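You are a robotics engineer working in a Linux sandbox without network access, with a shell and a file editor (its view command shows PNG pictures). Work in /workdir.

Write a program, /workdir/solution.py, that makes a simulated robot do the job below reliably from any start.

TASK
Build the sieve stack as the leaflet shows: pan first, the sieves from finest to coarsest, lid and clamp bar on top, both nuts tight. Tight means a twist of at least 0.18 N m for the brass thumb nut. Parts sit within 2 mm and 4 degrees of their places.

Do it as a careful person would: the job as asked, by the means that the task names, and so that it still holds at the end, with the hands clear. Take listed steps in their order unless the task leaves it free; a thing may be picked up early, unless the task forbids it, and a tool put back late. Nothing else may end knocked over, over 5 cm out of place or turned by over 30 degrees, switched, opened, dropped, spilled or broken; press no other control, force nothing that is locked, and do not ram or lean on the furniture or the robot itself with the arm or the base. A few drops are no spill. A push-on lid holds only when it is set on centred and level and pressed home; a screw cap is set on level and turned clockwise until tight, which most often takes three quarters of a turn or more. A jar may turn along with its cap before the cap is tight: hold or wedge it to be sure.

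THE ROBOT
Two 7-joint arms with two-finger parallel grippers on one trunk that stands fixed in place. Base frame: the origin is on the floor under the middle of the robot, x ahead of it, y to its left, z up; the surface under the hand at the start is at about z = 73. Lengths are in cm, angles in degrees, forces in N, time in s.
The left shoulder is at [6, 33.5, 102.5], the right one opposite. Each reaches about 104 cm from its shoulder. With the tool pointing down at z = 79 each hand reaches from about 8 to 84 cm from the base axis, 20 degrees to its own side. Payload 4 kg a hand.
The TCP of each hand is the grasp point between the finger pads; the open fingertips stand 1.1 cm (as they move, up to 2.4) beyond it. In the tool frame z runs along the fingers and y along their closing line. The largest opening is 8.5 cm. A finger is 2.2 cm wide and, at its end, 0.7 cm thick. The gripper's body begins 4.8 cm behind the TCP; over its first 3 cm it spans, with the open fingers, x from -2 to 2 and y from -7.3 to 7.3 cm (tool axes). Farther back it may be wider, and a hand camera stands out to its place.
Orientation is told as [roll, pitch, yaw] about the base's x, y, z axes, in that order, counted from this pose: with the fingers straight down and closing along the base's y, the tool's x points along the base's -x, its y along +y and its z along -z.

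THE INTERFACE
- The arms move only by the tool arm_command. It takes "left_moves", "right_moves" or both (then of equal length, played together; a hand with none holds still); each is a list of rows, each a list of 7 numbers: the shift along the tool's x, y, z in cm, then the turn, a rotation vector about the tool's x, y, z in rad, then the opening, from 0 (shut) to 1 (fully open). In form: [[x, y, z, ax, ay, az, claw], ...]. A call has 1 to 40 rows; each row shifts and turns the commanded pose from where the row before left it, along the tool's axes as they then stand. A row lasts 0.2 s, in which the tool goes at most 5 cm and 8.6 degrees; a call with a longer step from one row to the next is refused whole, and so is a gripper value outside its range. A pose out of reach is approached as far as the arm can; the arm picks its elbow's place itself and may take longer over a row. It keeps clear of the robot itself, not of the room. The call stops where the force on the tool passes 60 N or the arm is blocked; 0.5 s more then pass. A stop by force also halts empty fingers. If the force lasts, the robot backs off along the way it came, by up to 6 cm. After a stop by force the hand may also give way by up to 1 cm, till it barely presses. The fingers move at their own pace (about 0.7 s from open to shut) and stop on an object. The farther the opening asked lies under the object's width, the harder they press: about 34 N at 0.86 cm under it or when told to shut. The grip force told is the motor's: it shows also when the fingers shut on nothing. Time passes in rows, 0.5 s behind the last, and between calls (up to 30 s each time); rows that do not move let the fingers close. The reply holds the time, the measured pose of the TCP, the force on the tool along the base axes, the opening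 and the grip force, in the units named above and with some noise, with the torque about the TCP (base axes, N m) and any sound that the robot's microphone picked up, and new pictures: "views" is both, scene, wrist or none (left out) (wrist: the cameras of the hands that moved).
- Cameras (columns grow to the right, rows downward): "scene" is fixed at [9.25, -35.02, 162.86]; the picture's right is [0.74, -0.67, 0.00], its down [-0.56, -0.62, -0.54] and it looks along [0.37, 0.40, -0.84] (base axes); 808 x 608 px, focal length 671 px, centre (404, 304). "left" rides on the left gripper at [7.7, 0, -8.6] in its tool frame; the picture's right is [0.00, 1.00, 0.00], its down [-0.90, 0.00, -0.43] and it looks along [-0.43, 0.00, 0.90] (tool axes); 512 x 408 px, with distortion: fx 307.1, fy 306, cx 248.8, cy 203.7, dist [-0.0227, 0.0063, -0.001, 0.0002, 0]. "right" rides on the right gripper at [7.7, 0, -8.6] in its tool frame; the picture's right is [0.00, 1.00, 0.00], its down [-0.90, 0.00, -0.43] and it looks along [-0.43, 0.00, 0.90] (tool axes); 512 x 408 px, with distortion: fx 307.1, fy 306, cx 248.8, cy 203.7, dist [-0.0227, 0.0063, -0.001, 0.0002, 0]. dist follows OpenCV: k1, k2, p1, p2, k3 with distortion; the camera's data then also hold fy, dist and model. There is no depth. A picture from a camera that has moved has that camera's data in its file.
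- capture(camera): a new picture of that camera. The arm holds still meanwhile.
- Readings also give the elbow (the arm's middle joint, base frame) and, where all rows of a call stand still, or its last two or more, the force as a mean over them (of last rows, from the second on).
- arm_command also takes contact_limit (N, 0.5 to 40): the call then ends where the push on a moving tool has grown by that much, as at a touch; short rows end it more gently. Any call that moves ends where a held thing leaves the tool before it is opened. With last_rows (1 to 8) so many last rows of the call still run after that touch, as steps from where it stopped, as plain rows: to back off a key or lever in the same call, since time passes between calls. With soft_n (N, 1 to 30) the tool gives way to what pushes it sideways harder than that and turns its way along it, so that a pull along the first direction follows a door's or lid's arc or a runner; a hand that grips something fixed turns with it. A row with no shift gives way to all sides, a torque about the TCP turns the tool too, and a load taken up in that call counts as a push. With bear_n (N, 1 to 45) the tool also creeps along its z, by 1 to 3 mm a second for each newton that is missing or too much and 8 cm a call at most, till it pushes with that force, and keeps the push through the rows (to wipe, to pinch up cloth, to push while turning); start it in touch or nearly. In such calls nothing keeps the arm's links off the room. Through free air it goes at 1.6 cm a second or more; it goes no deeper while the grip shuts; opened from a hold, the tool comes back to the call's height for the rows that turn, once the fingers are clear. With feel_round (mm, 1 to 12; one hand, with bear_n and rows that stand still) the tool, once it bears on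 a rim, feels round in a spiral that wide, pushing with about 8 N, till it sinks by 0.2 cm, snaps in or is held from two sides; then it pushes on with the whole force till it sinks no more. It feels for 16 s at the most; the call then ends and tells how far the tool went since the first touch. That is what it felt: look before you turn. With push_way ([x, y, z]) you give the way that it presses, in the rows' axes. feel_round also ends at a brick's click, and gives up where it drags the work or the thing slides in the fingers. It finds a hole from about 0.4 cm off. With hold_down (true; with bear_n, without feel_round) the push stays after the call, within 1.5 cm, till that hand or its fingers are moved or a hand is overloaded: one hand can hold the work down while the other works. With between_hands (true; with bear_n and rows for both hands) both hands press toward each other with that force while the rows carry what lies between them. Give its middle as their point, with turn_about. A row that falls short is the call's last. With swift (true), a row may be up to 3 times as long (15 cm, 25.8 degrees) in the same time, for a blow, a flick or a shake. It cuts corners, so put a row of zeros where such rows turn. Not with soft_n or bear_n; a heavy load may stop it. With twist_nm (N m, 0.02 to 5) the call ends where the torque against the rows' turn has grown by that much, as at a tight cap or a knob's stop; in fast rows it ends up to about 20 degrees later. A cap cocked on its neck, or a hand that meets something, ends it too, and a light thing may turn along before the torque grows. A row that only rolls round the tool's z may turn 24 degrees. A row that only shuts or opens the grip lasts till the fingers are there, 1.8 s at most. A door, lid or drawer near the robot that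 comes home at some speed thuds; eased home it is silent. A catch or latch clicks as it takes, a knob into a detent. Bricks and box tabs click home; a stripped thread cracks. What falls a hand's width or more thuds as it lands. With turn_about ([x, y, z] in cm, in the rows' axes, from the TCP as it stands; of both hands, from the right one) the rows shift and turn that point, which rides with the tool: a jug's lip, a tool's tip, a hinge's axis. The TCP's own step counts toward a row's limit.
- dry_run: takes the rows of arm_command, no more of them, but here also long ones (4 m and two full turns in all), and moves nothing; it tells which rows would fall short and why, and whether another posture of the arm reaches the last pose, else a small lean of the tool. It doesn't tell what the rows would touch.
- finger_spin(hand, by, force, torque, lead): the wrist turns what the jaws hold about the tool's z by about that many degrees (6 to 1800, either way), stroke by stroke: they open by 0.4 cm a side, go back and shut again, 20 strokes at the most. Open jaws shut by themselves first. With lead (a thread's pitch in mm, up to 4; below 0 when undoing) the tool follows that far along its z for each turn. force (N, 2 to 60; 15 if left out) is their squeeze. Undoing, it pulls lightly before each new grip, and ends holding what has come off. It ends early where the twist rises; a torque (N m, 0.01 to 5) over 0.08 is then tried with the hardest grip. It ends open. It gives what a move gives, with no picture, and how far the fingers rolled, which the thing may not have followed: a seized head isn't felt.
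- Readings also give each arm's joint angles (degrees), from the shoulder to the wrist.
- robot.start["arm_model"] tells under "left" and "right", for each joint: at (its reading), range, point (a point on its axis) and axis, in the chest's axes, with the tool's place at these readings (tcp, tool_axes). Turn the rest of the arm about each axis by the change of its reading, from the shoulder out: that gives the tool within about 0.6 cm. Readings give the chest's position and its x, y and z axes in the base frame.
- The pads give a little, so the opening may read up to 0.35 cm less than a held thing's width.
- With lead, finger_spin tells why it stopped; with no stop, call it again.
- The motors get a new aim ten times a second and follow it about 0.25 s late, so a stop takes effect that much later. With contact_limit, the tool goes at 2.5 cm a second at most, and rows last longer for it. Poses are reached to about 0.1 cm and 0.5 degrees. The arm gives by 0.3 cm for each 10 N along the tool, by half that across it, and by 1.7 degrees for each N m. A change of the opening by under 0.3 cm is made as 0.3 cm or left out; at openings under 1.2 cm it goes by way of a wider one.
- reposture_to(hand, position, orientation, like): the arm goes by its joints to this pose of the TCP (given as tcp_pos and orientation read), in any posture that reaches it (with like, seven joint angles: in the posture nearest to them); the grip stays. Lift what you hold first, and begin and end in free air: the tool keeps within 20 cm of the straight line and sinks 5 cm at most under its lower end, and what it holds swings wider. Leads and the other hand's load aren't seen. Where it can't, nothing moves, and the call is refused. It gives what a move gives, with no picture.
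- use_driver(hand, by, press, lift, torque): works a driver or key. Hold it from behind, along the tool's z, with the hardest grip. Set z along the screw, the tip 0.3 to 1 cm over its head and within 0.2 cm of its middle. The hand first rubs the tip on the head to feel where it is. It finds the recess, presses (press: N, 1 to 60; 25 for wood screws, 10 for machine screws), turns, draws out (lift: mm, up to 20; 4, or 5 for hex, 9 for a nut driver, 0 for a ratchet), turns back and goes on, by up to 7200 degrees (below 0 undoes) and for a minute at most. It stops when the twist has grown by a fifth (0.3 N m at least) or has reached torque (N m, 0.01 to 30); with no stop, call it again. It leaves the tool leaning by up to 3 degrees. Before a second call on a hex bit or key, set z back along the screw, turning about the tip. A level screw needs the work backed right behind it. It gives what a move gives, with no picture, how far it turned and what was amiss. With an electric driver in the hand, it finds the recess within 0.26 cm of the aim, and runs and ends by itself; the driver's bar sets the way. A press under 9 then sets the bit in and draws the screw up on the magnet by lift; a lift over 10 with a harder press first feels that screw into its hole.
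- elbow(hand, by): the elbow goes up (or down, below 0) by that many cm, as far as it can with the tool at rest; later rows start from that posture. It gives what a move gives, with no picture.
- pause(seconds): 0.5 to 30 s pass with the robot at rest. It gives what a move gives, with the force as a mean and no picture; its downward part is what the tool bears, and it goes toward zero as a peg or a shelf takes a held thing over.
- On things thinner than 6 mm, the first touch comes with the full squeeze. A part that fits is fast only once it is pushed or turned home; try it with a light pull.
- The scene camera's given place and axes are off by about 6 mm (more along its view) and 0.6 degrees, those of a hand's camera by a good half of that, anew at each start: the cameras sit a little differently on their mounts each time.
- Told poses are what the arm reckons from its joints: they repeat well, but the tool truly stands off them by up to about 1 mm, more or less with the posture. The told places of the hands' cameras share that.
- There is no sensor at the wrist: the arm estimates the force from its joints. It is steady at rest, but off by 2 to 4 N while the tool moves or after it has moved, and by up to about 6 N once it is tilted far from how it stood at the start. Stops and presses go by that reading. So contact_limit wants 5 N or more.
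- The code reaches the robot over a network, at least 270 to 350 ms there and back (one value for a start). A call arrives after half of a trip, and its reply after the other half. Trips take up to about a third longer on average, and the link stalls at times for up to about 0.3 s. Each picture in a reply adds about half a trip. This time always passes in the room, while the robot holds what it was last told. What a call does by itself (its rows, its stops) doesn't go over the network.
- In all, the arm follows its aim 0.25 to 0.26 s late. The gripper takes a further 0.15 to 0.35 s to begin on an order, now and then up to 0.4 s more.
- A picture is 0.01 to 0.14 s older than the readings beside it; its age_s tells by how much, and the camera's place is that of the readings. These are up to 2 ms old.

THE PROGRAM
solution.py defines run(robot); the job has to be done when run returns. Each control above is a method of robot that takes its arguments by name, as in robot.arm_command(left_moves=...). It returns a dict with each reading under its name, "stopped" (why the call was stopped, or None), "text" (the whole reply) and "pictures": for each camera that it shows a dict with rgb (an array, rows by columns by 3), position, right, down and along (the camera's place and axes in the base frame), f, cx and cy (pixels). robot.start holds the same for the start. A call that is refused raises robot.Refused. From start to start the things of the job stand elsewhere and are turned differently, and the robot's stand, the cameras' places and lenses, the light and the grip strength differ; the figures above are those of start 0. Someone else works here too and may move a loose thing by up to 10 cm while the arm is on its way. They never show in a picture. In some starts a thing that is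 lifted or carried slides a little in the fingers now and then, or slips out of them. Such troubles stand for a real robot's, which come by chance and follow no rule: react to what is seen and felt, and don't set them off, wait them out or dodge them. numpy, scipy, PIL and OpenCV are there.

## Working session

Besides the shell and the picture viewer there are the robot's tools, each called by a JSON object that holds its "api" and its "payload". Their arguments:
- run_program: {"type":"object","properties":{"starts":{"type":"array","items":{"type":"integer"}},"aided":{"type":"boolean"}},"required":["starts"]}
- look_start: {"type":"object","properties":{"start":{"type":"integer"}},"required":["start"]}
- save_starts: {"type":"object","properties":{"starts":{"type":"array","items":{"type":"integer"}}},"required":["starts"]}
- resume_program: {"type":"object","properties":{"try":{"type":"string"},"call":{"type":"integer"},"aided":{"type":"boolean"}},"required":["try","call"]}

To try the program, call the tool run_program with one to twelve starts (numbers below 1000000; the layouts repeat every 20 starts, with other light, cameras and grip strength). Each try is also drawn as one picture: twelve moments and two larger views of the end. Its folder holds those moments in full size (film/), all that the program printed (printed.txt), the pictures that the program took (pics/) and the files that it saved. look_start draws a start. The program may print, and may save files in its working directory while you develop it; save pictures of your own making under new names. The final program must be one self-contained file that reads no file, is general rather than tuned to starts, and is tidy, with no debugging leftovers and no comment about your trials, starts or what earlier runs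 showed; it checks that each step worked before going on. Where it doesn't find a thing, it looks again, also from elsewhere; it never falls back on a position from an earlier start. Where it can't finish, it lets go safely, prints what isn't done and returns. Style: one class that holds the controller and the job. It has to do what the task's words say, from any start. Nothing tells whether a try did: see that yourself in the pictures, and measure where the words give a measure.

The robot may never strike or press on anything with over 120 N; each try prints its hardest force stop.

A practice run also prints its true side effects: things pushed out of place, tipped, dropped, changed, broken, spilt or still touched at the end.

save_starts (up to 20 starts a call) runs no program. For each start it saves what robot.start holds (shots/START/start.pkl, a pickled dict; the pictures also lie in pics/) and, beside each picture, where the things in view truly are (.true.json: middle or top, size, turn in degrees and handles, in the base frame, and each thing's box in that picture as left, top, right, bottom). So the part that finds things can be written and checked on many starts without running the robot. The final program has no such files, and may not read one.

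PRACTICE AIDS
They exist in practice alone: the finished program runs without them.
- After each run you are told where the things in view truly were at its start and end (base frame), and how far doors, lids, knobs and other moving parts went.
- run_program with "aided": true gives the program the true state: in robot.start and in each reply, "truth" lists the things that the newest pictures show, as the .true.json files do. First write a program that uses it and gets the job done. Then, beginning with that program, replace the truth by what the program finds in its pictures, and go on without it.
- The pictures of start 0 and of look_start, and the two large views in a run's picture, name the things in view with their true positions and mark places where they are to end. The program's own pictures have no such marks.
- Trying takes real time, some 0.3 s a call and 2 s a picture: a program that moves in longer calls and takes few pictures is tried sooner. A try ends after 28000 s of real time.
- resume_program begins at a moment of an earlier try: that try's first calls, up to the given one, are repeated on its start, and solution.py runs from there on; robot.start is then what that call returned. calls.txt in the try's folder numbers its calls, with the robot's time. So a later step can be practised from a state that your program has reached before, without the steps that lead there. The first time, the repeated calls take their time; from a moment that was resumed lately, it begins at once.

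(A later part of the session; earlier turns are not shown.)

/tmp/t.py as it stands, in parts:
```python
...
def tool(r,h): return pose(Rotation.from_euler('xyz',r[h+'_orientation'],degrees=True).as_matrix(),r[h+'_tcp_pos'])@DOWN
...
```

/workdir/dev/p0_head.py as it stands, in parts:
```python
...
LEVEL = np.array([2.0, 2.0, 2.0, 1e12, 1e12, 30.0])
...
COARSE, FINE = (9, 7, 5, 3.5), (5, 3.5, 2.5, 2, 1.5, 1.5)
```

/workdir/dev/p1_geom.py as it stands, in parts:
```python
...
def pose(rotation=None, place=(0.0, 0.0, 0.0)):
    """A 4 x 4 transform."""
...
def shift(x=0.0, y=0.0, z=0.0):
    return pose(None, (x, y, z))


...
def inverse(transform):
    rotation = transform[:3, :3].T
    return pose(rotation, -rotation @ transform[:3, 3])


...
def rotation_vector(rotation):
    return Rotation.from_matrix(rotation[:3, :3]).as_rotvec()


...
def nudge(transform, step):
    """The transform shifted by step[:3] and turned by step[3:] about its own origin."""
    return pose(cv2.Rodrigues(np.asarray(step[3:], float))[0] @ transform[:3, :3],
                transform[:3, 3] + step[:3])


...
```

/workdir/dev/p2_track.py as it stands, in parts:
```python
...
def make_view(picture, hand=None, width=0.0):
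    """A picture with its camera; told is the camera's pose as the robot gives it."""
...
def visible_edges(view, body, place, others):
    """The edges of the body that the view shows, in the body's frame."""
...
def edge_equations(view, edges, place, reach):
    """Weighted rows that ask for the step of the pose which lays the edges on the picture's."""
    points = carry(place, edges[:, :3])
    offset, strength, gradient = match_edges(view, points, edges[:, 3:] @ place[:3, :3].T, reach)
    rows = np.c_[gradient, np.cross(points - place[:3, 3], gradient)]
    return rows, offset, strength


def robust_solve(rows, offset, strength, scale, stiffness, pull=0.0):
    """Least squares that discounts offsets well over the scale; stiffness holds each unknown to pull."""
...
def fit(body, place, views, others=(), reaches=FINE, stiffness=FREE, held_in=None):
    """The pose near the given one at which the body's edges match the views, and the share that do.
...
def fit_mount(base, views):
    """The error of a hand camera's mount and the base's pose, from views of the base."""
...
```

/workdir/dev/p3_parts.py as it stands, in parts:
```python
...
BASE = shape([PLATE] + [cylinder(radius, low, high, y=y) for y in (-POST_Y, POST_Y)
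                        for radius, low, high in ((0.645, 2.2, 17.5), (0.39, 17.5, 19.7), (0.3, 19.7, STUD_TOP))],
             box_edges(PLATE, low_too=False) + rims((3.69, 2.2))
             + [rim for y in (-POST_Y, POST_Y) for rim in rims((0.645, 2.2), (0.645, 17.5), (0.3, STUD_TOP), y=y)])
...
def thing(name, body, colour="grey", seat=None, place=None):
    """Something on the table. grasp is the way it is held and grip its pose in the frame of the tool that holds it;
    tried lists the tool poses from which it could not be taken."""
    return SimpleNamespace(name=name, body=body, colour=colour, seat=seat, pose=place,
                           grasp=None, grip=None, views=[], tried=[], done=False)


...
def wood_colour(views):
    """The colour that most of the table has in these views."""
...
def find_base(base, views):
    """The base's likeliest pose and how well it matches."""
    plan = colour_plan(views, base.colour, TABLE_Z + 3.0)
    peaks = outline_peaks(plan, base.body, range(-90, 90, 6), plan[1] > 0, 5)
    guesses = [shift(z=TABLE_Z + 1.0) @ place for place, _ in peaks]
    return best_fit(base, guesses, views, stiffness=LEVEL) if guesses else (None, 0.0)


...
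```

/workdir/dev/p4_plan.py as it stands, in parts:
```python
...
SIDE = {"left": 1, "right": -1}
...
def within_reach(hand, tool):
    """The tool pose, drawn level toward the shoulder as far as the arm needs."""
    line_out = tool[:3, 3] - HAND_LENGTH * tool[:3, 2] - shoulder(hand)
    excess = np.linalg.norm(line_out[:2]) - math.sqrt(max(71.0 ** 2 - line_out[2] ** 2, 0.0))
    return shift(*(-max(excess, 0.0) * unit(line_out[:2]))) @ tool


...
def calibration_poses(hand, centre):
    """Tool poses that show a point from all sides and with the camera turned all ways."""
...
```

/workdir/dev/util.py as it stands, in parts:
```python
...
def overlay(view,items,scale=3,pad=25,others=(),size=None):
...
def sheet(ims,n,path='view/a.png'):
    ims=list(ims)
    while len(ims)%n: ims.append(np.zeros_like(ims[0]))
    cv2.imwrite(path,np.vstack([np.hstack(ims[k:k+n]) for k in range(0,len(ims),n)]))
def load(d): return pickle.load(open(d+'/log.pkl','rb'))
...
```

```bash
cd /workdir && cat dev/util.py dev/ed.py; cat dev/fake.py | head -60
```

```text
import sys, pickle, json, glob, time, os
D=os.path.dirname(os.path.abspath(__file__))
for f in sorted(glob.glob(D+"/p[0-5]_*.py")): exec(compile(open(f).read(),f,"exec"))
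np.set_printoptions(precision=3,suppress=True,linewidth=170)
def overlay(view,items,scale=3,pad=25,others=(),size=None):
    im=cv2.resize(np.clip(view.image[...,::-1],0,255).astype(np.uint8),None,fx=scale,fy=scale,interpolation=cv2.INTER_CUBIC); allp=[]
    for body,place in items:
        e=visible_edges(view,body,place,others)
        if not len(e): continue
        px=project(view,carry(place,e[:,:3]))[0]; allp.append(px)
        for u,v in px: cv2.circle(im,(int(((u+.5)*scale-.5)*16),int(((v+.5)*scale-.5)*16)),14,(255,0,255),-1,cv2.LINE_AA,4)
    if pad is None or not allp: return im if size is None else cv2.resize(im,size,interpolation=cv2.INTER_AREA)
    a=np.vstack(allp); c=(a.min(0)+a.max(0))/2*scale; h=((a.max(0)-a.min(0)).max()/2+pad/scale)*scale
    im=cv2.getRectSubPix(im,(int(2*h),int(2*h)),tuple(map(float,c)))
    return cv2.resize(im,size or (400,400),interpolation=cv2.INTER_AREA)
def sheet(ims,n,path='view/a.png'):
    ims=list(ims)
    while len(ims)%n: ims.append(np.zeros_like(ims[0]))
    cv2.imwrite(path,np.vstack([np.hstack(ims[k:k+n]) for k in range(0,len(ims),n)]))
def load(d): return pickle.load(open(d+'/log.pkl','rb'))
def rundir(i,runs=('008','009','010')): return [d for r in runs for d in glob.glob(f'/workdir/runs/{r}_start{i}')][0]
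def truth_of(log):
    T=[]
    for n,t,k,r in log:
        for x in r.get('truth',[]):
            if not any(x['name']==u['name'] and np.linalg.norm(np.array(x['centre'])-u['centre'])<3 for u in T): T.append(x)
    return T
def setup(i):
    log=load(rundir(i)); V=[]
    for n,t,k,r in log[1:]:
        for h in r.get('pictures',{}):
            v=make_view(r['pictures'][h],h,r[h+'_width']); v.tag=t; V.append(v)
    T=truth_of(log); b=[t for t in T if 'base' in t['name']][0]['centre']; base=thing('base',BASE,place=shift(b[0],b[1],74))
    f=f'/workdir/dev/cache/m{i}.pkl'
    if not os.path.exists(f):
        os.makedirs('/workdir/dev/cache',exist_ok=True)
        pickle.dump({h:fit_mount(base,[v for v in V if v.hand==h and v.tag=='calib']) for h in SIDE},open(f,'wb'))
    M=pickle.load(open(f,'rb'))
    for h in SIDE:
        for v in V:
            if v.hand==h: v.camera=v.told@M[h][0]
        w=wood_colour([v for v in V if v.hand==h and v.tag=='survey'])
        for v in V:
            if v.hand==h: v.wood=w
    return V,T,base
KINDS=[('finest sieve',SIEVE,'blue'),('fine sieve',SIEVE,'green'),('medium sieve',SIEVE,'gold'),('coarse sieve',SIEVE,'red'),('sieve lid',LID,'grey'),('bottom pan',PAN,'grey'),('clamp bar',BAR,'grey'),('brass thumb nut',NUT,'gold'),('brass thumb nut',NUT,'gold')]
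def replay(d):
    """views by call number, calibrated as the run had them"""
    log=load(d); st=pickle.load(open(d+'/state.pkl','rb')); V={}
    for i,(n,t,k,r) in enumerate(log):
        for h in (r.get('pictures') or {}) if i else ():
            if h=='scene': continue
            v=make_view(r['pictures'][h],h,r[h+'_width']); v.tag=t; told=shift(*st['offset'][h])@v.told
            v.camera,v.tool,v.wood=told@st['mount'][h],told@inverse(CAMERA_MOUNT),st['wood'].get(h); v.truth=r.get('truth'); V[i]=v
    return log,V,thing('base',BASE,place=st['base'])
def show(views,n=3,scale=1):
    sheet([cv2.resize(np.clip(v.image[...,::-1],0,255).astype(np.uint8),None,fx=scale,fy=scale) for v in views],n)
def sub(f,a,b):
    f='/workdir/dev/'+f; s=open(f).read(); assert s.count(a)==1,(f,a,s.count(a)); open(f,'w').write(s.replace(a,b))
def between(f,a,b,new):
    f='/workdir/dev/'+f; s=open(f).read(); i=s.index(a); j=s.index(b,i+1) if b else len(s); open(f,'w').write(s[:i]+new+s[j:])
# kinematic stand-in to catch coding errors offline
import sys,pickle,json,numpy as np
sys.path.insert(0,'/workdir')
import solution as S
from scipy.spatial.transform import Rotation as Rot
class Fake:
    class Refused(Exception): pass
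    def __init__(s,i):
        s.start=pickle.load(open(f'/workdir/shots/{i}/start.pkl','rb')); s.start['truth']=json.load(open(f'/workdir/shots/{i}/pics/000_scene.true.json'))['things']
        s.r=dict(s.start); s.t=0
        s.T={h:S.pose(Rot.from_euler('xyz',s.r[h+'_orientation'],degrees=True).as_matrix(),s.r[h+'_tcp_pos'])@S.DOWN for h in S.SIDE}
    def dry_run(s,**k): return {'text':'every row is in reach'}
    def arm_command(s,**k):
        r={'stopped':None,'pictures':{}}
        for h in S.SIDE:
            for row in k.get(h+'_moves',[]):
                assert np.linalg.norm(row[:3])<=5 and np.degrees(np.linalg.norm(row[3:6]))<=8.6,row
                s.T[h]=s.T[h]@S.pose(Rot.from_rotvec(row[3:6]).as_matrix(),row[:3]); s.t+=.2
            if h+'_moves' in k:
                s.r[h+'_joint angles']=[0]*6+[-S.SIDE[h]*S.posture(h,s.T[h][None])[2][0].round()]
                if 'views' in k: r['pictures'][h]=s.start['pictures'][h]
            s.r[h+'_tcp_pos']=s.T[h][:3,3].copy(); s.r[h+'_orientation']=Rot.from_matrix((s.T[h]@S.DOWN)[:3,:3]).as_euler('xyz',degrees=True)
        s.t+=.85; s.r['time_s']=round(s.t,1); return {**s.r,**r}
def vo(self,hand,reply):
    v=S.make_view(reply['pictures'][hand],hand,8.5); self.calibrated(v); return v
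S.SieveStacker.view_of=vo
S.Logged.save=lambda s:None
S.run(Fake(int(sys.argv[1])))
```

```bash
cd /workdir && cat runs/021_start402/pics/014_left.json; echo; sed -n 1,176p dev/p6_arm.py; grep -n "def calibration_poses" -A14 dev/p4_plan.py dev/p5_grasp.py
```

```text
{"position": [41.05, 15.0, 107.53], "right": [-0.5009, 0.8655, -0.0007], "down": [0.7808, 0.4522, 0.431], "along": [0.3734, 0.2153, -0.9024], "f": 307.1, "cx": 248.8, "cy": 203.7, "fy": 306.0, "dist": [-0.0227, 0.0063, -0.001, 0.0002, 0], "model": "radial", "age_s": 0.015}
# ---------------------------------------------------------------- the controller and the job

USUAL_JOINTS = [10.0, 11.0, -10.0, 92.0, 2.0, 78.0, 133.0]
NUT_GRASP = NUT.grasps[0]
FIRST_TURN, WOUND_BACK, SCREWING_HEIGHT = 200.0, 135.0, 3.15
ACROSS_HEIGHT = 3.3
TIGHTENING_TORQUE, LEAST_TORQUE = 0.3, 0.2


class SieveStacker:
    """Builds the sieve stack with both hands, steered by the hand cameras."""

    def __init__(self, robot):
        self.robot = robot
        self.readings = dict(robot.start)
        self.offset = {hand: np.zeros(3) for hand in SIDE}
        self.bias = {hand: np.zeros(3) for hand in SIDE}
        self.mount = {hand: np.eye(4) for hand in SIDE}
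        self.wood = {}
        self.aim = {hand: self.measured(hand) for hand in SIDE}
        self.opening = {hand: 8.5 for hand in SIDE}
        self.load = {hand: None for hand in SIDE}
        self.table = thing("table", TABLE, place=shift(z=TABLE_Z))
        self.wall, self.leaflet = thing("wall", WALL), thing("leaflet", LEAFLET)
        self.base, self.board = thing("base", BASE), thing("board", BOARD)
        self.parts = [thing(*entry) for entry in STACK]
        self.jolted = False

    # ------------------------------------------------------------ moving

    def measured(self, hand):
        """The tool's pose by the newest readings."""
        angles = self.readings[hand + "_orientation"]
        place = np.array(self.readings[hand + "_tcp_pos"]) + self.bias[hand]
        return pose(Rotation.from_euler("xyz", angles, degrees=True).as_matrix(), place) @ DOWN

    def wrist_roll(self, hand):
        return -SIDE[hand] * self.readings[hand + "_joint angles"][6]

    def command(self, control, **arguments):
        reply = getattr(self.robot, control)(**arguments)
        self.readings.update(reply)
        return reply

    def safe_rows(self, hand, tools, rows):
        """For how many of the rows the elbow, which swings by itself as the tool moves, cannot come near the wall."""
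        swings = np.arange(-180.0, 180.0, 2.0)
        elbows = arm_joints(hand, self.measured(hand)[None], swings)[1]
        swing = swings[np.linalg.norm(elbows - self.readings[hand + "_elbow"], axis=1).argmin()]
        shares = [max(np.linalg.norm(row[:3]) / 4.5, np.linalg.norm(row[3:6]) / 0.14) for row in rows]
        swings = np.clip(swing + SWING_A_ROW * np.cumsum(shares), 0.0, 80.0)
        return np.argmin(np.r_[elbow_room(hand, np.array(tools), swings, self.obstacles(hand)) > ELBOW_ROOM, False])

    def move(self, hand, tools, width=None, look=False, bound=False, **options):
        """Takes the tool through the poses, one a row; near the wall in short stretches, lifting the elbow.
        bound says that the tool holds something fast and may lag. The reply tells whether it arrived."""
        if width is not None:
            self.opening[hand] = width
        ahead = list(tools) + [tools[-1]] * look
        rows = rows_along(self.aim[hand], ahead, self.opening[hand])
        while rows:
            if self.safe_rows(hand, ahead, rows) < min(len(rows), 2):
                self.command("elbow", hand=hand, by=30.0)
            count = np.clip(self.safe_rows(hand, ahead, rows), 1, 40)
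            batch, rows, ahead = rows[:count], rows[count:], ahead[count:]
            if look and not rows:
                options["views"] = "wrist"
            reply = self.command("arm_command", **{hand + "_moves": batch}, **options)
            if reply["stopped"]:
                break
        reply["view"] = self.view_of(hand, reply) if "views" in options else None
        reached = self.measured(hand)
        error = np.r_[reached[:3, 3] - tools[-1][:3, 3], rotation_vector(reached @ inverse(tools[-1]))]
        error = np.zeros(6) if bound else error
        astray = reply["stopped"] or np.linalg.norm(error[:3]) > 0.5 or np.linalg.norm(error[3:]) > 0.03
        self.aim[hand] = reached if astray else nudge(tools[-1], 0.4 * error)
        reply["arrived"] = not astray
        return reply

    def go(self, hand, goal, step=4.5, **options):
        """Moves the tool straight to a pose, by so many cm a row."""
        return self.move(hand, straight(self.aim[hand], goal, step), **options)

    def rise(self, hand, height, **options):
        return self.go(hand, shift(z=height) @ self.aim[hand], 1.5, **options)

    def set_fingers(self, hand, width):
        self.move(hand, [self.aim[hand]], width, bound=True)

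    def obstacles(self, hand, but=None):
        idle = thing("hand", IDLE_HAND, place=self.aim[OTHER[hand]])
        things = [self.table, self.wall, self.board, self.base, self.leaflet, idle] + self.parts
        return [other for other in things if other.pose is not None and other is not but]

    def travel(self, hand, goal, width=None, look=False):
        """Moves the hand and its load to a pose by a clear way; None where it does not get there."""
        load = self.load[hand]
        widths = {round(self.readings[hand + "_width"] * 2) / 2} | ({width} if width else set())
        clouds = [hand_cloud(one) for one in widths] + ([carry(load.grip, skin(load.body.solids))] if load else [])
        for last_try in (False, True):
            ways = routes(hand, self.aim[hand], self.wrist_roll(hand), goal, np.vstack(clouds),
                          self.obstacles(hand, load), load and functools.partial(hazard, self.base.pose, load))
            ways = list(itertools.islice(ways, 4))
            for path in ways:
                rows = rows_along(self.aim[hand], path[::-(len(path) // 40 + 1)][::-1], self.opening[hand])
                if "every row is in reach" in self.robot.dry_run(**{hand + "_moves": rows})["text"]:
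                    reply = self.move(hand, path, width, look)
                    return reply if reply["arrived"] else None
            if last_try or not ways:
                return None
            self.reposture(hand)

    def reposture(self, hand):
        """Takes the arm up and into its usual posture."""
        above = shift(z=max(HOME_Z - self.aim[hand][2, 3], 0.0)) @ self.aim[hand]
        self.go(hand, within_reach(hand, above), 2.0)
        try:
            self.command("reposture_to", hand=hand, position=home(hand)[:3, 3].tolist(),
                         orientation=[0.0, 0.0, 25.0 * SIDE[hand]], like=USUAL_JOINTS)
        except self.robot.Refused:
            return
        self.aim[hand] = self.measured(hand)

    def parking(self, hand):
        x, y = self.base.pose[:2, 3]
        return shift(min(x - 6.0, 42.0), y + 34.0 * SIDE[hand], TABLE_Z + 27.0) @ turn("z", 90 * SIDE[hand]) @ DOWN

    def park(self, hand):
        """Takes the hand out of the other's way."""
        if np.linalg.norm((self.parking(hand) - self.aim[hand])[:3, 3]) > 3.0:
            if not self.travel(hand, self.parking(hand)):
                self.reposture(hand)
                self.travel(hand, self.parking(hand))

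    # ------------------------------------------------------------ looking

    def view_of(self, hand, reply):
        view = make_view(reply["pictures"][hand], hand, reply[hand + "_width"])
        self.calibrated(view)
        self.bias[hand] = view.tool[:3, 3] - reply[hand + "_tcp_pos"]
        return view

    def calibrated(self, view):
        """Puts the view's camera where it truly is."""
        told = shift(*self.offset[view.hand]) @ view.told
        view.camera, view.tool = told @ self.mount[view.hand], told @ inverse(CAMERA_MOUNT)
        view.wood = self.wood.get(view.hand)

    def view_costs(self, hand, tools):
        return awkwardness(hand, [np.array(tools)], hand_cloud(8.5), self.obstacles(hand))

    def look_from(self, hand, tools):
        """A view from each of the poses that the hand can get to."""
        views = []
        for tool in (within_reach(hand, tool) for tool in tools):
            if np.isfinite(self.view_costs(hand, [tool])[0]):
                reply = self.travel(hand, tool, 8.5, look=True)
                if reply:
                    views.append(reply["view"])
        return views

    def look_at(self, hand, target, distance, count):
        """Views of a point from several sides."""
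        tools = np.array([viewpoint(target, distance, SIDE[hand] * yaw, pitch, roll) for yaw in range(0, 181, 30)
                          for pitch, roll in ((0, 0), (-20, 0), (20, 0), (0, 20), (0, -20))])
        costs = self.view_costs(hand, tools)
        rays = unit((tools @ CAMERA_MOUNT)[:, :3, 3] - target)
        views = []
        while len(views) < count and np.isfinite(costs.min()):
            turning = np.abs(posture(hand, tools)[2] - self.wrist_roll(hand))
            best = np.argmin(costs + turning / 60.0)
            views += self.look_from(hand, [tools[best]])
            costs += np.maximum(45.0 - np.degrees(np.arccos(np.minimum(rays @ rays[best], 1.0))), 0.0) / 5.0
            costs[best] = np.inf
        return views

dev/p4_plan.py:115:def calibration_poses(hand, centre):
dev/p4_plan.py-116-    """Tool poses that show a point from all sides and with the camera turned all ways."""
dev/p4_plan.py-117-    side = SIDE[hand]
dev/p4_plan.py-118-    over = shift(*centre) @ shift(-5.0, 5.0 * side, 25.0)
dev/p4_plan.py-119-    slanted = (27, 150, -20, 0), (30, 100, 0, 20), (27, 60, -20, 0), (30, 60, 20, 0), (30, 30, 0, -20)
dev/p4_plan.py-120-    return ([over @ turn("z", side * yaw) @ DOWN for yaw in (30, 90, 150, 210)]
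dev/p4_plan.py-121-            + [viewpoint(centre + 8.0 * UP, distance, side * yaw, *leans) for distance, yaw, *leans in slanted])
dev/p4_plan.py-122-
dev/p4_plan.py-123-
dev/p4_plan.py-124-def to_state(tool):
dev/p4_plan.py-125-    """A tool pose as place, lean from the vertical and spin, in which routes run straight."""
dev/p4_plan.py-126-    lean = align(-UP, tool[:3, 2])
dev/p4_plan.py-127-    level = lean.T @ tool @ DOWN
dev/p4_plan.py-128-    return np.r_[tool[:3, 3], rotation_vector(lean)[:2], math.atan2(level[1, 0], level[0, 0])]
dev/p4_plan.py-129-
```

```bash
cd /workdir && python3 -c "
import cv2,glob,numpy as np
fs=sorted(glob.glob('runs/021_start402/pics/0*_*t.png'))[2:14]
ims=[cv2.resize(cv2.putText(cv2.imread(f),f[-14:],(5,20),0,.7,(0,0,255),2),None,fx=.75,fy=.75,interpolation=cv2.INTER_AREA) for f in fs]
cv2.imwrite('dev/view/a.png',np.vstack([np.hstack(ims[k:k+4]) for k in range(0,12,4)]))"
```

```text
(no output)
```

View /workdir/dev/view/a.png

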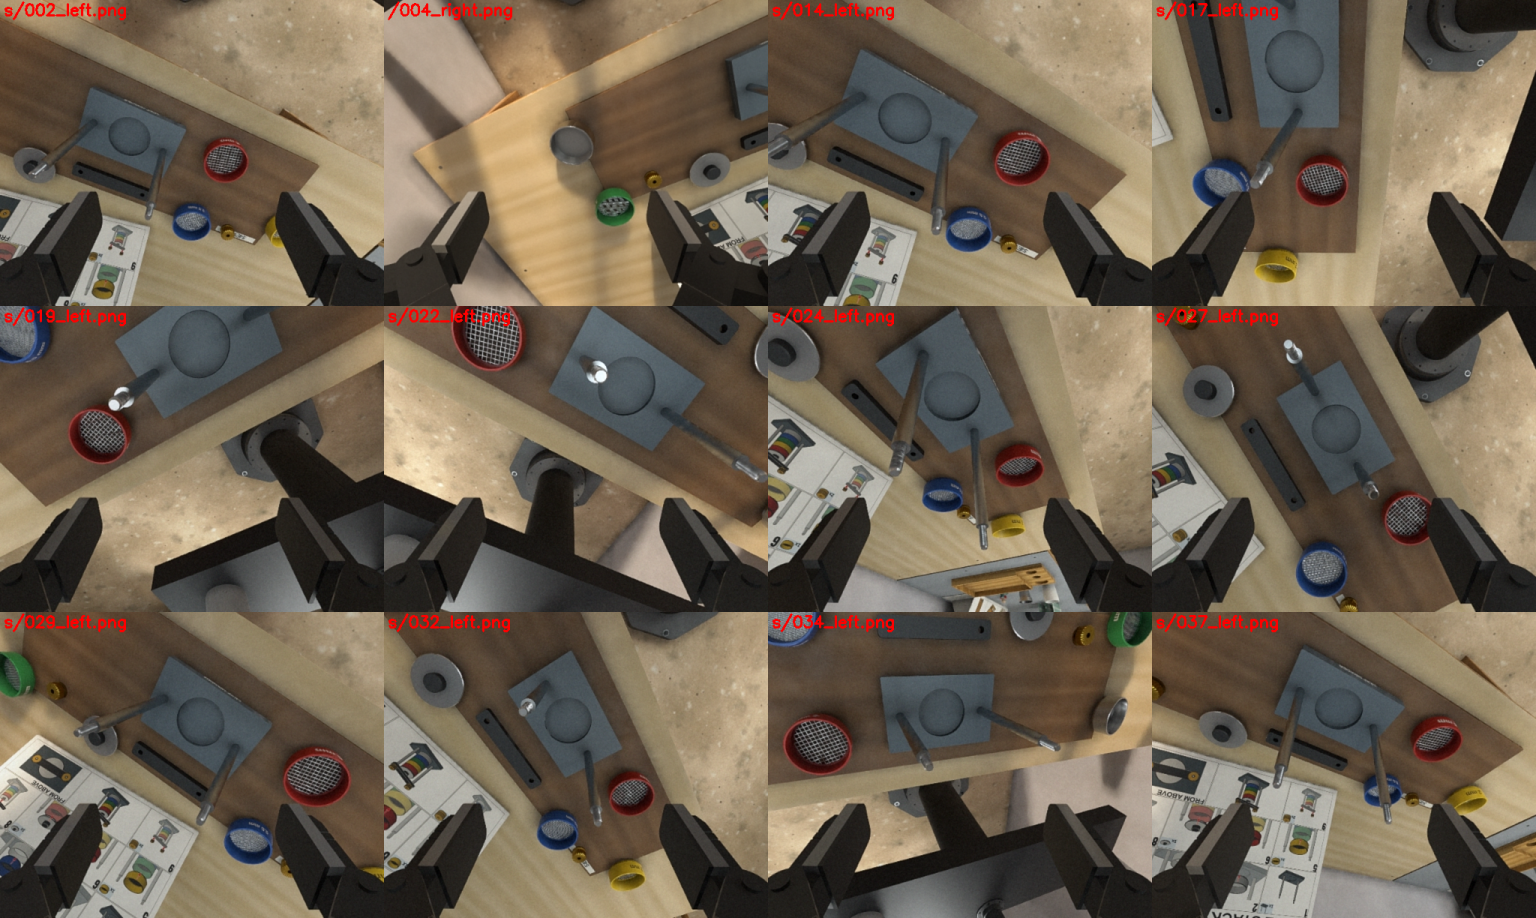

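```bash
cd /workdir/dev && cp -r /workdir/dev /workdir/dev_bak5 && cat >> util.py <<'E'
def pic_view(path,width=8.5):
    from PIL import Image
    p=json.load(open(path[:-4]+'.json')); p['rgb']=np.asarray(Image.open(path).convert('RGB'))
    v=make_view(p,path[:-4].split('_')[-1],width); v.tag=os.path.basename(path)[:-4]; return v
def pics(d): return [pic_view(f) for f in sorted(glob.glob(d+'/pics/*t.png'))]
def xyy(p): return np.r_[p[:3,3],math.degrees(math.atan2(p[1,0],p[0,0]))].round(2)
E
cat > t37.py <<'E'
from util import *
V=pics('/workdir/runs/021_start402')[2:]
print([v.tag for v in V])
base=thing('base',BASE)
for v in V[:2]:
    v.wood=wood_colour([v]); p,s=find_base(base,[v]); print(v.tag,v.wood,xyy(p),s)
    if v is V[0]: base.pose=p
C=V[2:11]
e,p,s=fit_mount(base,C); print('mount',xyy(p),s,e[:3,3],np.degrees(rotation_vector(e)))
true=thing('base',BASE,place=shift(53.5,14,74))
e,p,s=fit_mount(true,C); print('mount from truth',xyy(p),s,e[:3,3],np.degrees(rotation_vector(e)))
for v in V: 
    if v.hand=='left': v.camera=v.told; v.wood=V[0].wood
sheet([overlay(v,[(BASE,base.pose)],2) for v in [V[0]]+C[:3]+V[11:15]],4)
for k in (11,12,13):
    W=V[k:k+3]; print([v.tag for v in W]); p,s=find_base(base,W); print(xyy(p),s)
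E
python3 t37.py
```

```text
['002_left', '004_right', '014_left', '017_left', '019_left', '022_left', '024_left', '027_left', '029_left', '032_left', '034_left', '037_left', '040_left', '043_left', '045_left', '048_left', '050_left', '053_left', '055_left', '058_left']
002_left [ 0.121 -0.24 ] [52.71 13.86 74.59  0.09] 0.7330478471170901
004_right [ 0.181 -0.313] [76.28  4.64 76.35  7.35] 0.34302599865817596
mount [53.15 13.76 73.54  0.57] 0.3836753045589805 [-0.069 -0.749  1.068] [-0.975  0.102 -0.646]
mount from truth [53.48 14.   73.94  0.04] 0.7688329077252815 [-0.031  0.151  1.001] [-0.304 -0.283 -0.08 ]
['037_left', '040_left', '043_left']
[52.75 13.8  73.96  0.1 ] 0.48036742057208387
['040_left', '043_left', '045_left']
[52.73 13.88 73.83 -0.21] 0.373913226231459
['043_left', '045_left', '048_left']
[53.01 13.96 73.26 -5.02] 0.33991149212039856
```

View /workdir/dev/view/a.png

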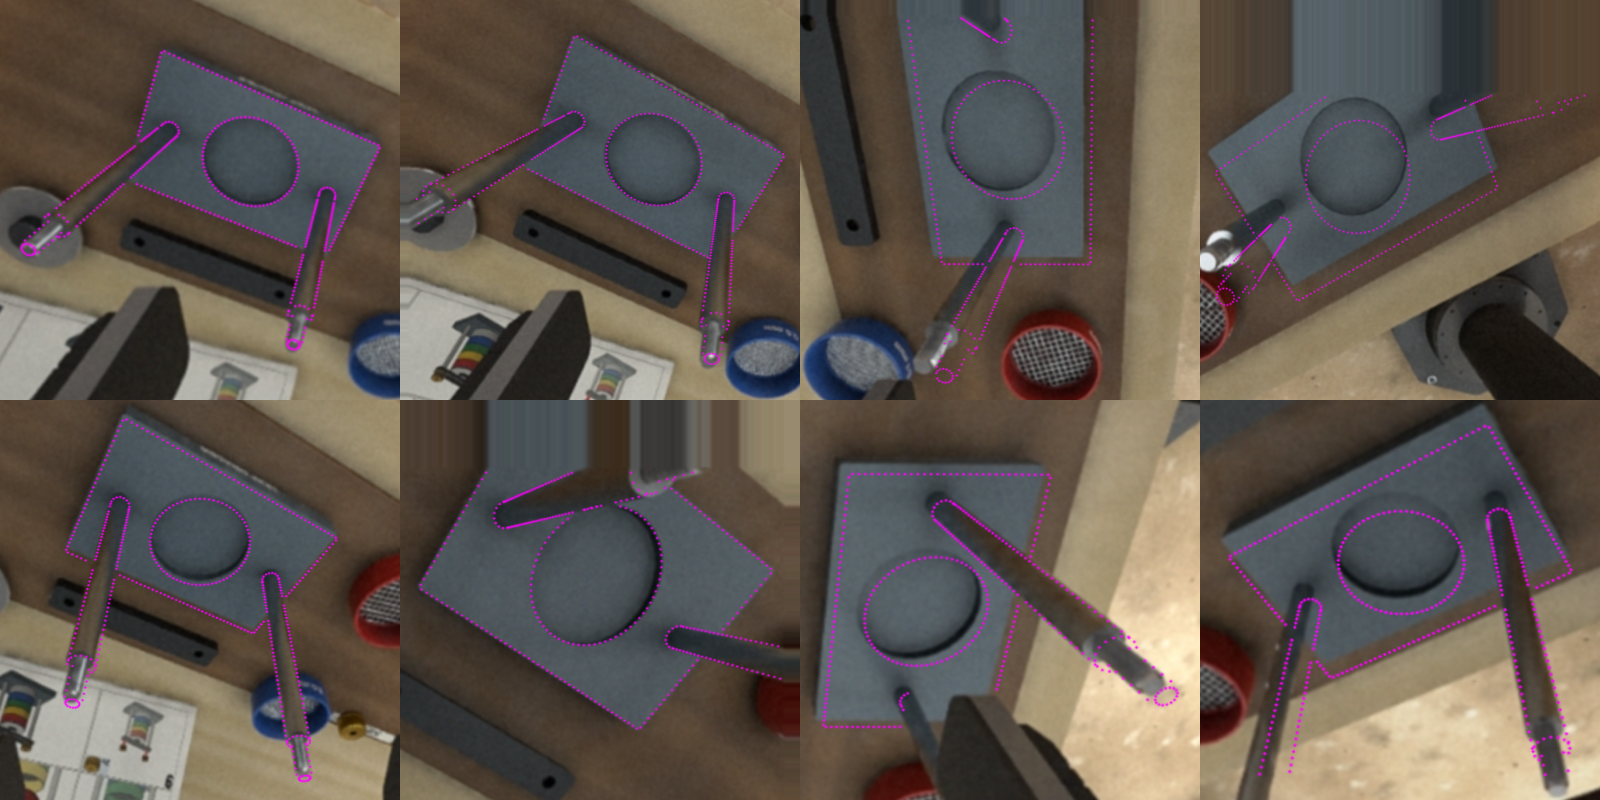

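```bash
cd /workdir/dev && nproc && cat > t38.py <<'E'
# reference calibrations of all recorded runs
from util import *
from multiprocessing import Pool
cv2.setNumThreads(1)
def base_truth(start):
    T=json.load(open(f'/workdir/shots/{start%20}/pics/000_scene.true.json'))['things']
    c=[t for t in T if 'base' in t['name']]
    if not c:
        for h in ('left','right'):
            c+=[t for t in json.load(open(f'/workdir/shots/{start%20}/pics/000_{h}.true.json'))['things'] if 'base' in t['name']]
    return shift(c[0]['centre'][0],c[0]['centre'][1],74)
def sets(d):
    start=int(d.split('start')[-1]); B=base_truth(start)
    fs=[f for f in sorted(glob.glob(d+'/pics/*t.png')) if not os.path.basename(f).startswith('000')][:45]
    V=[pic_view(f) for f in fs]; out={}
    for h in SIDE:
        P=[within_reach(h,t) for t in calibration_poses(h,B[:3,3])]; own=[(f,v) for f,v in zip(fs,V) if v.hand==h]
        cal=[]
        for t in P:
            m=[f for f,v in own[1:] if np.linalg.norm((v.tool-t)[:3,3])<2.5 and np.linalg.norm(rotation_vector(v.tool@inverse(t)))<.1]
            cal+=m[:1]
        if len(cal)<4: continue
        e,p,s=fit_mount(thing('base',BASE,place=B),[pic_view(f) for f in cal])
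        out[h]=dict(first=own[0][0],cal=cal,error=e,place=p,score=s,truth=B)
    return d,out
if __name__=='__main__':
    ds=[d for r in ('014','015','016','017','018','019','020','021') for d in sorted(glob.glob(f'/workdir/runs/{r}_start*'))]
    R=dict(Pool(os.cpu_count()).map(sets,ds)); pickle.dump(R,open('cache/calsets.pkl','wb'))
    A=np.array([np.r_[o['error'][:3,3],np.degrees(rotation_vector(o['error'])),o['score'],len(o['cal']),(o['place']-o['truth'])[:3,3]] for d in R for o in R[d].values()])
    print(len(A)); print('std',A.std(0)); print('mean',A.mean(0)); print('min',A.min(0)); print('max',A.max(0)); print(np.sort(A[:,6])[:12]); print(np.sort(np.abs(A[:,2]))[-12:])
E
time python3 t38.py
```

```text
2
191
std [0.204 0.219 0.426 0.214 0.227 0.229 0.045 0.728 0.08  0.079 0.059]
mean [-0.006  0.031 -0.014 -0.106  0.091  0.012  0.752  7.686 -0.005  0.014 -0.019]
min [-0.494 -0.471 -1.007 -0.776 -0.531 -0.51   0.599  7.    -0.218 -0.237 -0.148]
max [0.462 0.668 1.043 0.367 0.68  0.688 0.833 9.    0.186 0.256 0.172]
[0.599 0.626 0.628 0.636 0.65  0.651 0.658 0.662 0.662 0.67  0.679 0.68 ]
[0.844 0.864 0.89  0.899 0.905 0.905 0.937 0.983 0.993 1.007 1.032 1.043]
real	1m1.510s
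user	1m49.363s
sys	0m4.087s
```

```bash
cd /workdir/dev && cat > t39.py <<'E'
from util import *
from multiprocessing import Pool
cv2.setNumThreads(1)
R=pickle.load(open('cache/calsets.pkl','rb'))
def fm(place,views,reaches,error=None):
    error=np.eye(4) if error is None else error
    stiffness = np.r_[LEVEL, [4.0] * 3, [1e4] * 3]
    for reach in reaches:
        parts = []
        for view in views:
            view.camera = view.told @ error
            edges = visible_edges(view, BASE, place, ())
            if len(edges) >= 8:
                rows, offset, strength = edge_equations(view, edges, place, reach)
                about_camera = rows[:, 3:] + np.cross(place[:3, 3] - view.camera[:3, 3], rows[:, :3])
                axes = view.told[:3, :3]
                parts.append((np.c_[rows, -rows[:, :3] @ axes, -about_camera @ axes], offset, strength))
        rows, offset, strength = (np.concatenate(column) for column in zip(*parts))
        pull = np.r_[np.zeros(6), -error[:3, 3], -rotation_vector(error)]
        step = robust_solve(rows, offset, strength, 0.35 * reach, stiffness, pull)
        place, error = nudge(place, step[:6]), nudge(error, step[6:])
    return error, place, float(np.mean(strength * np.exp(-((offset - rows @ step) / 0.9) ** 2)))
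OLD=(9, 7, 5, 4, 3, 2.5, 2, 1.5, 1.5)
VAR={'old':OLD,'wide':(24,18,14,11)+OLD,'long':(24,18,14,11,9,9,7,7,5,5,4,3,2.5,2,1.5,1.5)}
def job(a):
    i,(d,h),k=a; o=R[d][h]; rng=np.random.default_rng(i)
    V=[pic_view(f) for f in [R[d]['left']['first'] if h=='right' else o['first']]+o['cal']]
    E=o['error']
    if k:
        E=nudge(np.eye(4),k*rng.normal(size=6)*np.r_[.21,.21,.43,[math.radians(.23)]*3])
        for v in V: v.told=v.camera=v.told@o['error']@inverse(E)
    if h=='left':
        g=max((fit(BASE,shift(x,y)@o['place'],V[:1],(),COARSE+FINE,LEVEL) for x,y in ((0,0),(1,0),(-1,0),(0,1),(0,-1))),key=lambda r:r[1])[0]
        g=pose(g[:3,:3],(*g[:2,3],74))
    else: g=R[d]['left']['place']
    out={}
    for n,re in VAR.items():
        e,p,s=fm(g,V[1:],re); out[n]=(s,np.linalg.norm((p-o['place'])[:3,3]),np.linalg.norm((e-E)[:3,3]))
    return (d,h,k),out
if __name__=='__main__':
    K=[(d,h) for d in R for h in R[d]]
    with Pool(2) as P:
        for k in (0,2):
            res=P.map(job,[(i,x,k) for i,x in enumerate(K)])
            for n in VAR:
                A=np.array([o[n] for _,o in res]); bad=(A[:,1]>.05)|(A[:,2]>.1)
                print('k',k,n,'bad',bad.sum(),'of',len(A),'bad scores',np.sort(A[bad,0])[::-1][:8],'their err',A[bad][np.argsort(-A[bad,0])][:8,1],'min good',A[~bad,0].min().round(2),flush=True)
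                if k==0: print([(x[0][-12:],x[1]) for (x,_),b in zip(res,bad) if b])
E
time python3 t39.py
```

```text
k 0 old bad 3 of 191 bad scores [0.526 0.421 0.387] their err [0.193 0.132 0.554] min good 0.6
[('s/014_start3', 'left'), ('/018_start51', 'left'), ('021_start402', 'left')]
k 0 wide bad 0 of 191 bad scores [] their err [] min good 0.6
[]
k 0 long bad 0 of 191 bad scores [] their err [] min good 0.6
[]
k 2 old bad 61 of 191 bad scores [0.771 0.687 0.678 0.667 0.651 0.645 0.633 0.631] their err [0.016 0.023 0.076 0.021 0.028 0.021 0.032 0.028] min good 0.6
k 2 wide bad 1 of 191 bad scores [0.525] their err [0.087] min good 0.6
k 2 long bad 0 of 191 bad scores [] their err [] min good 0.6
real	5m35.331s
user	10m57.039s
sys	0m3.649s
```

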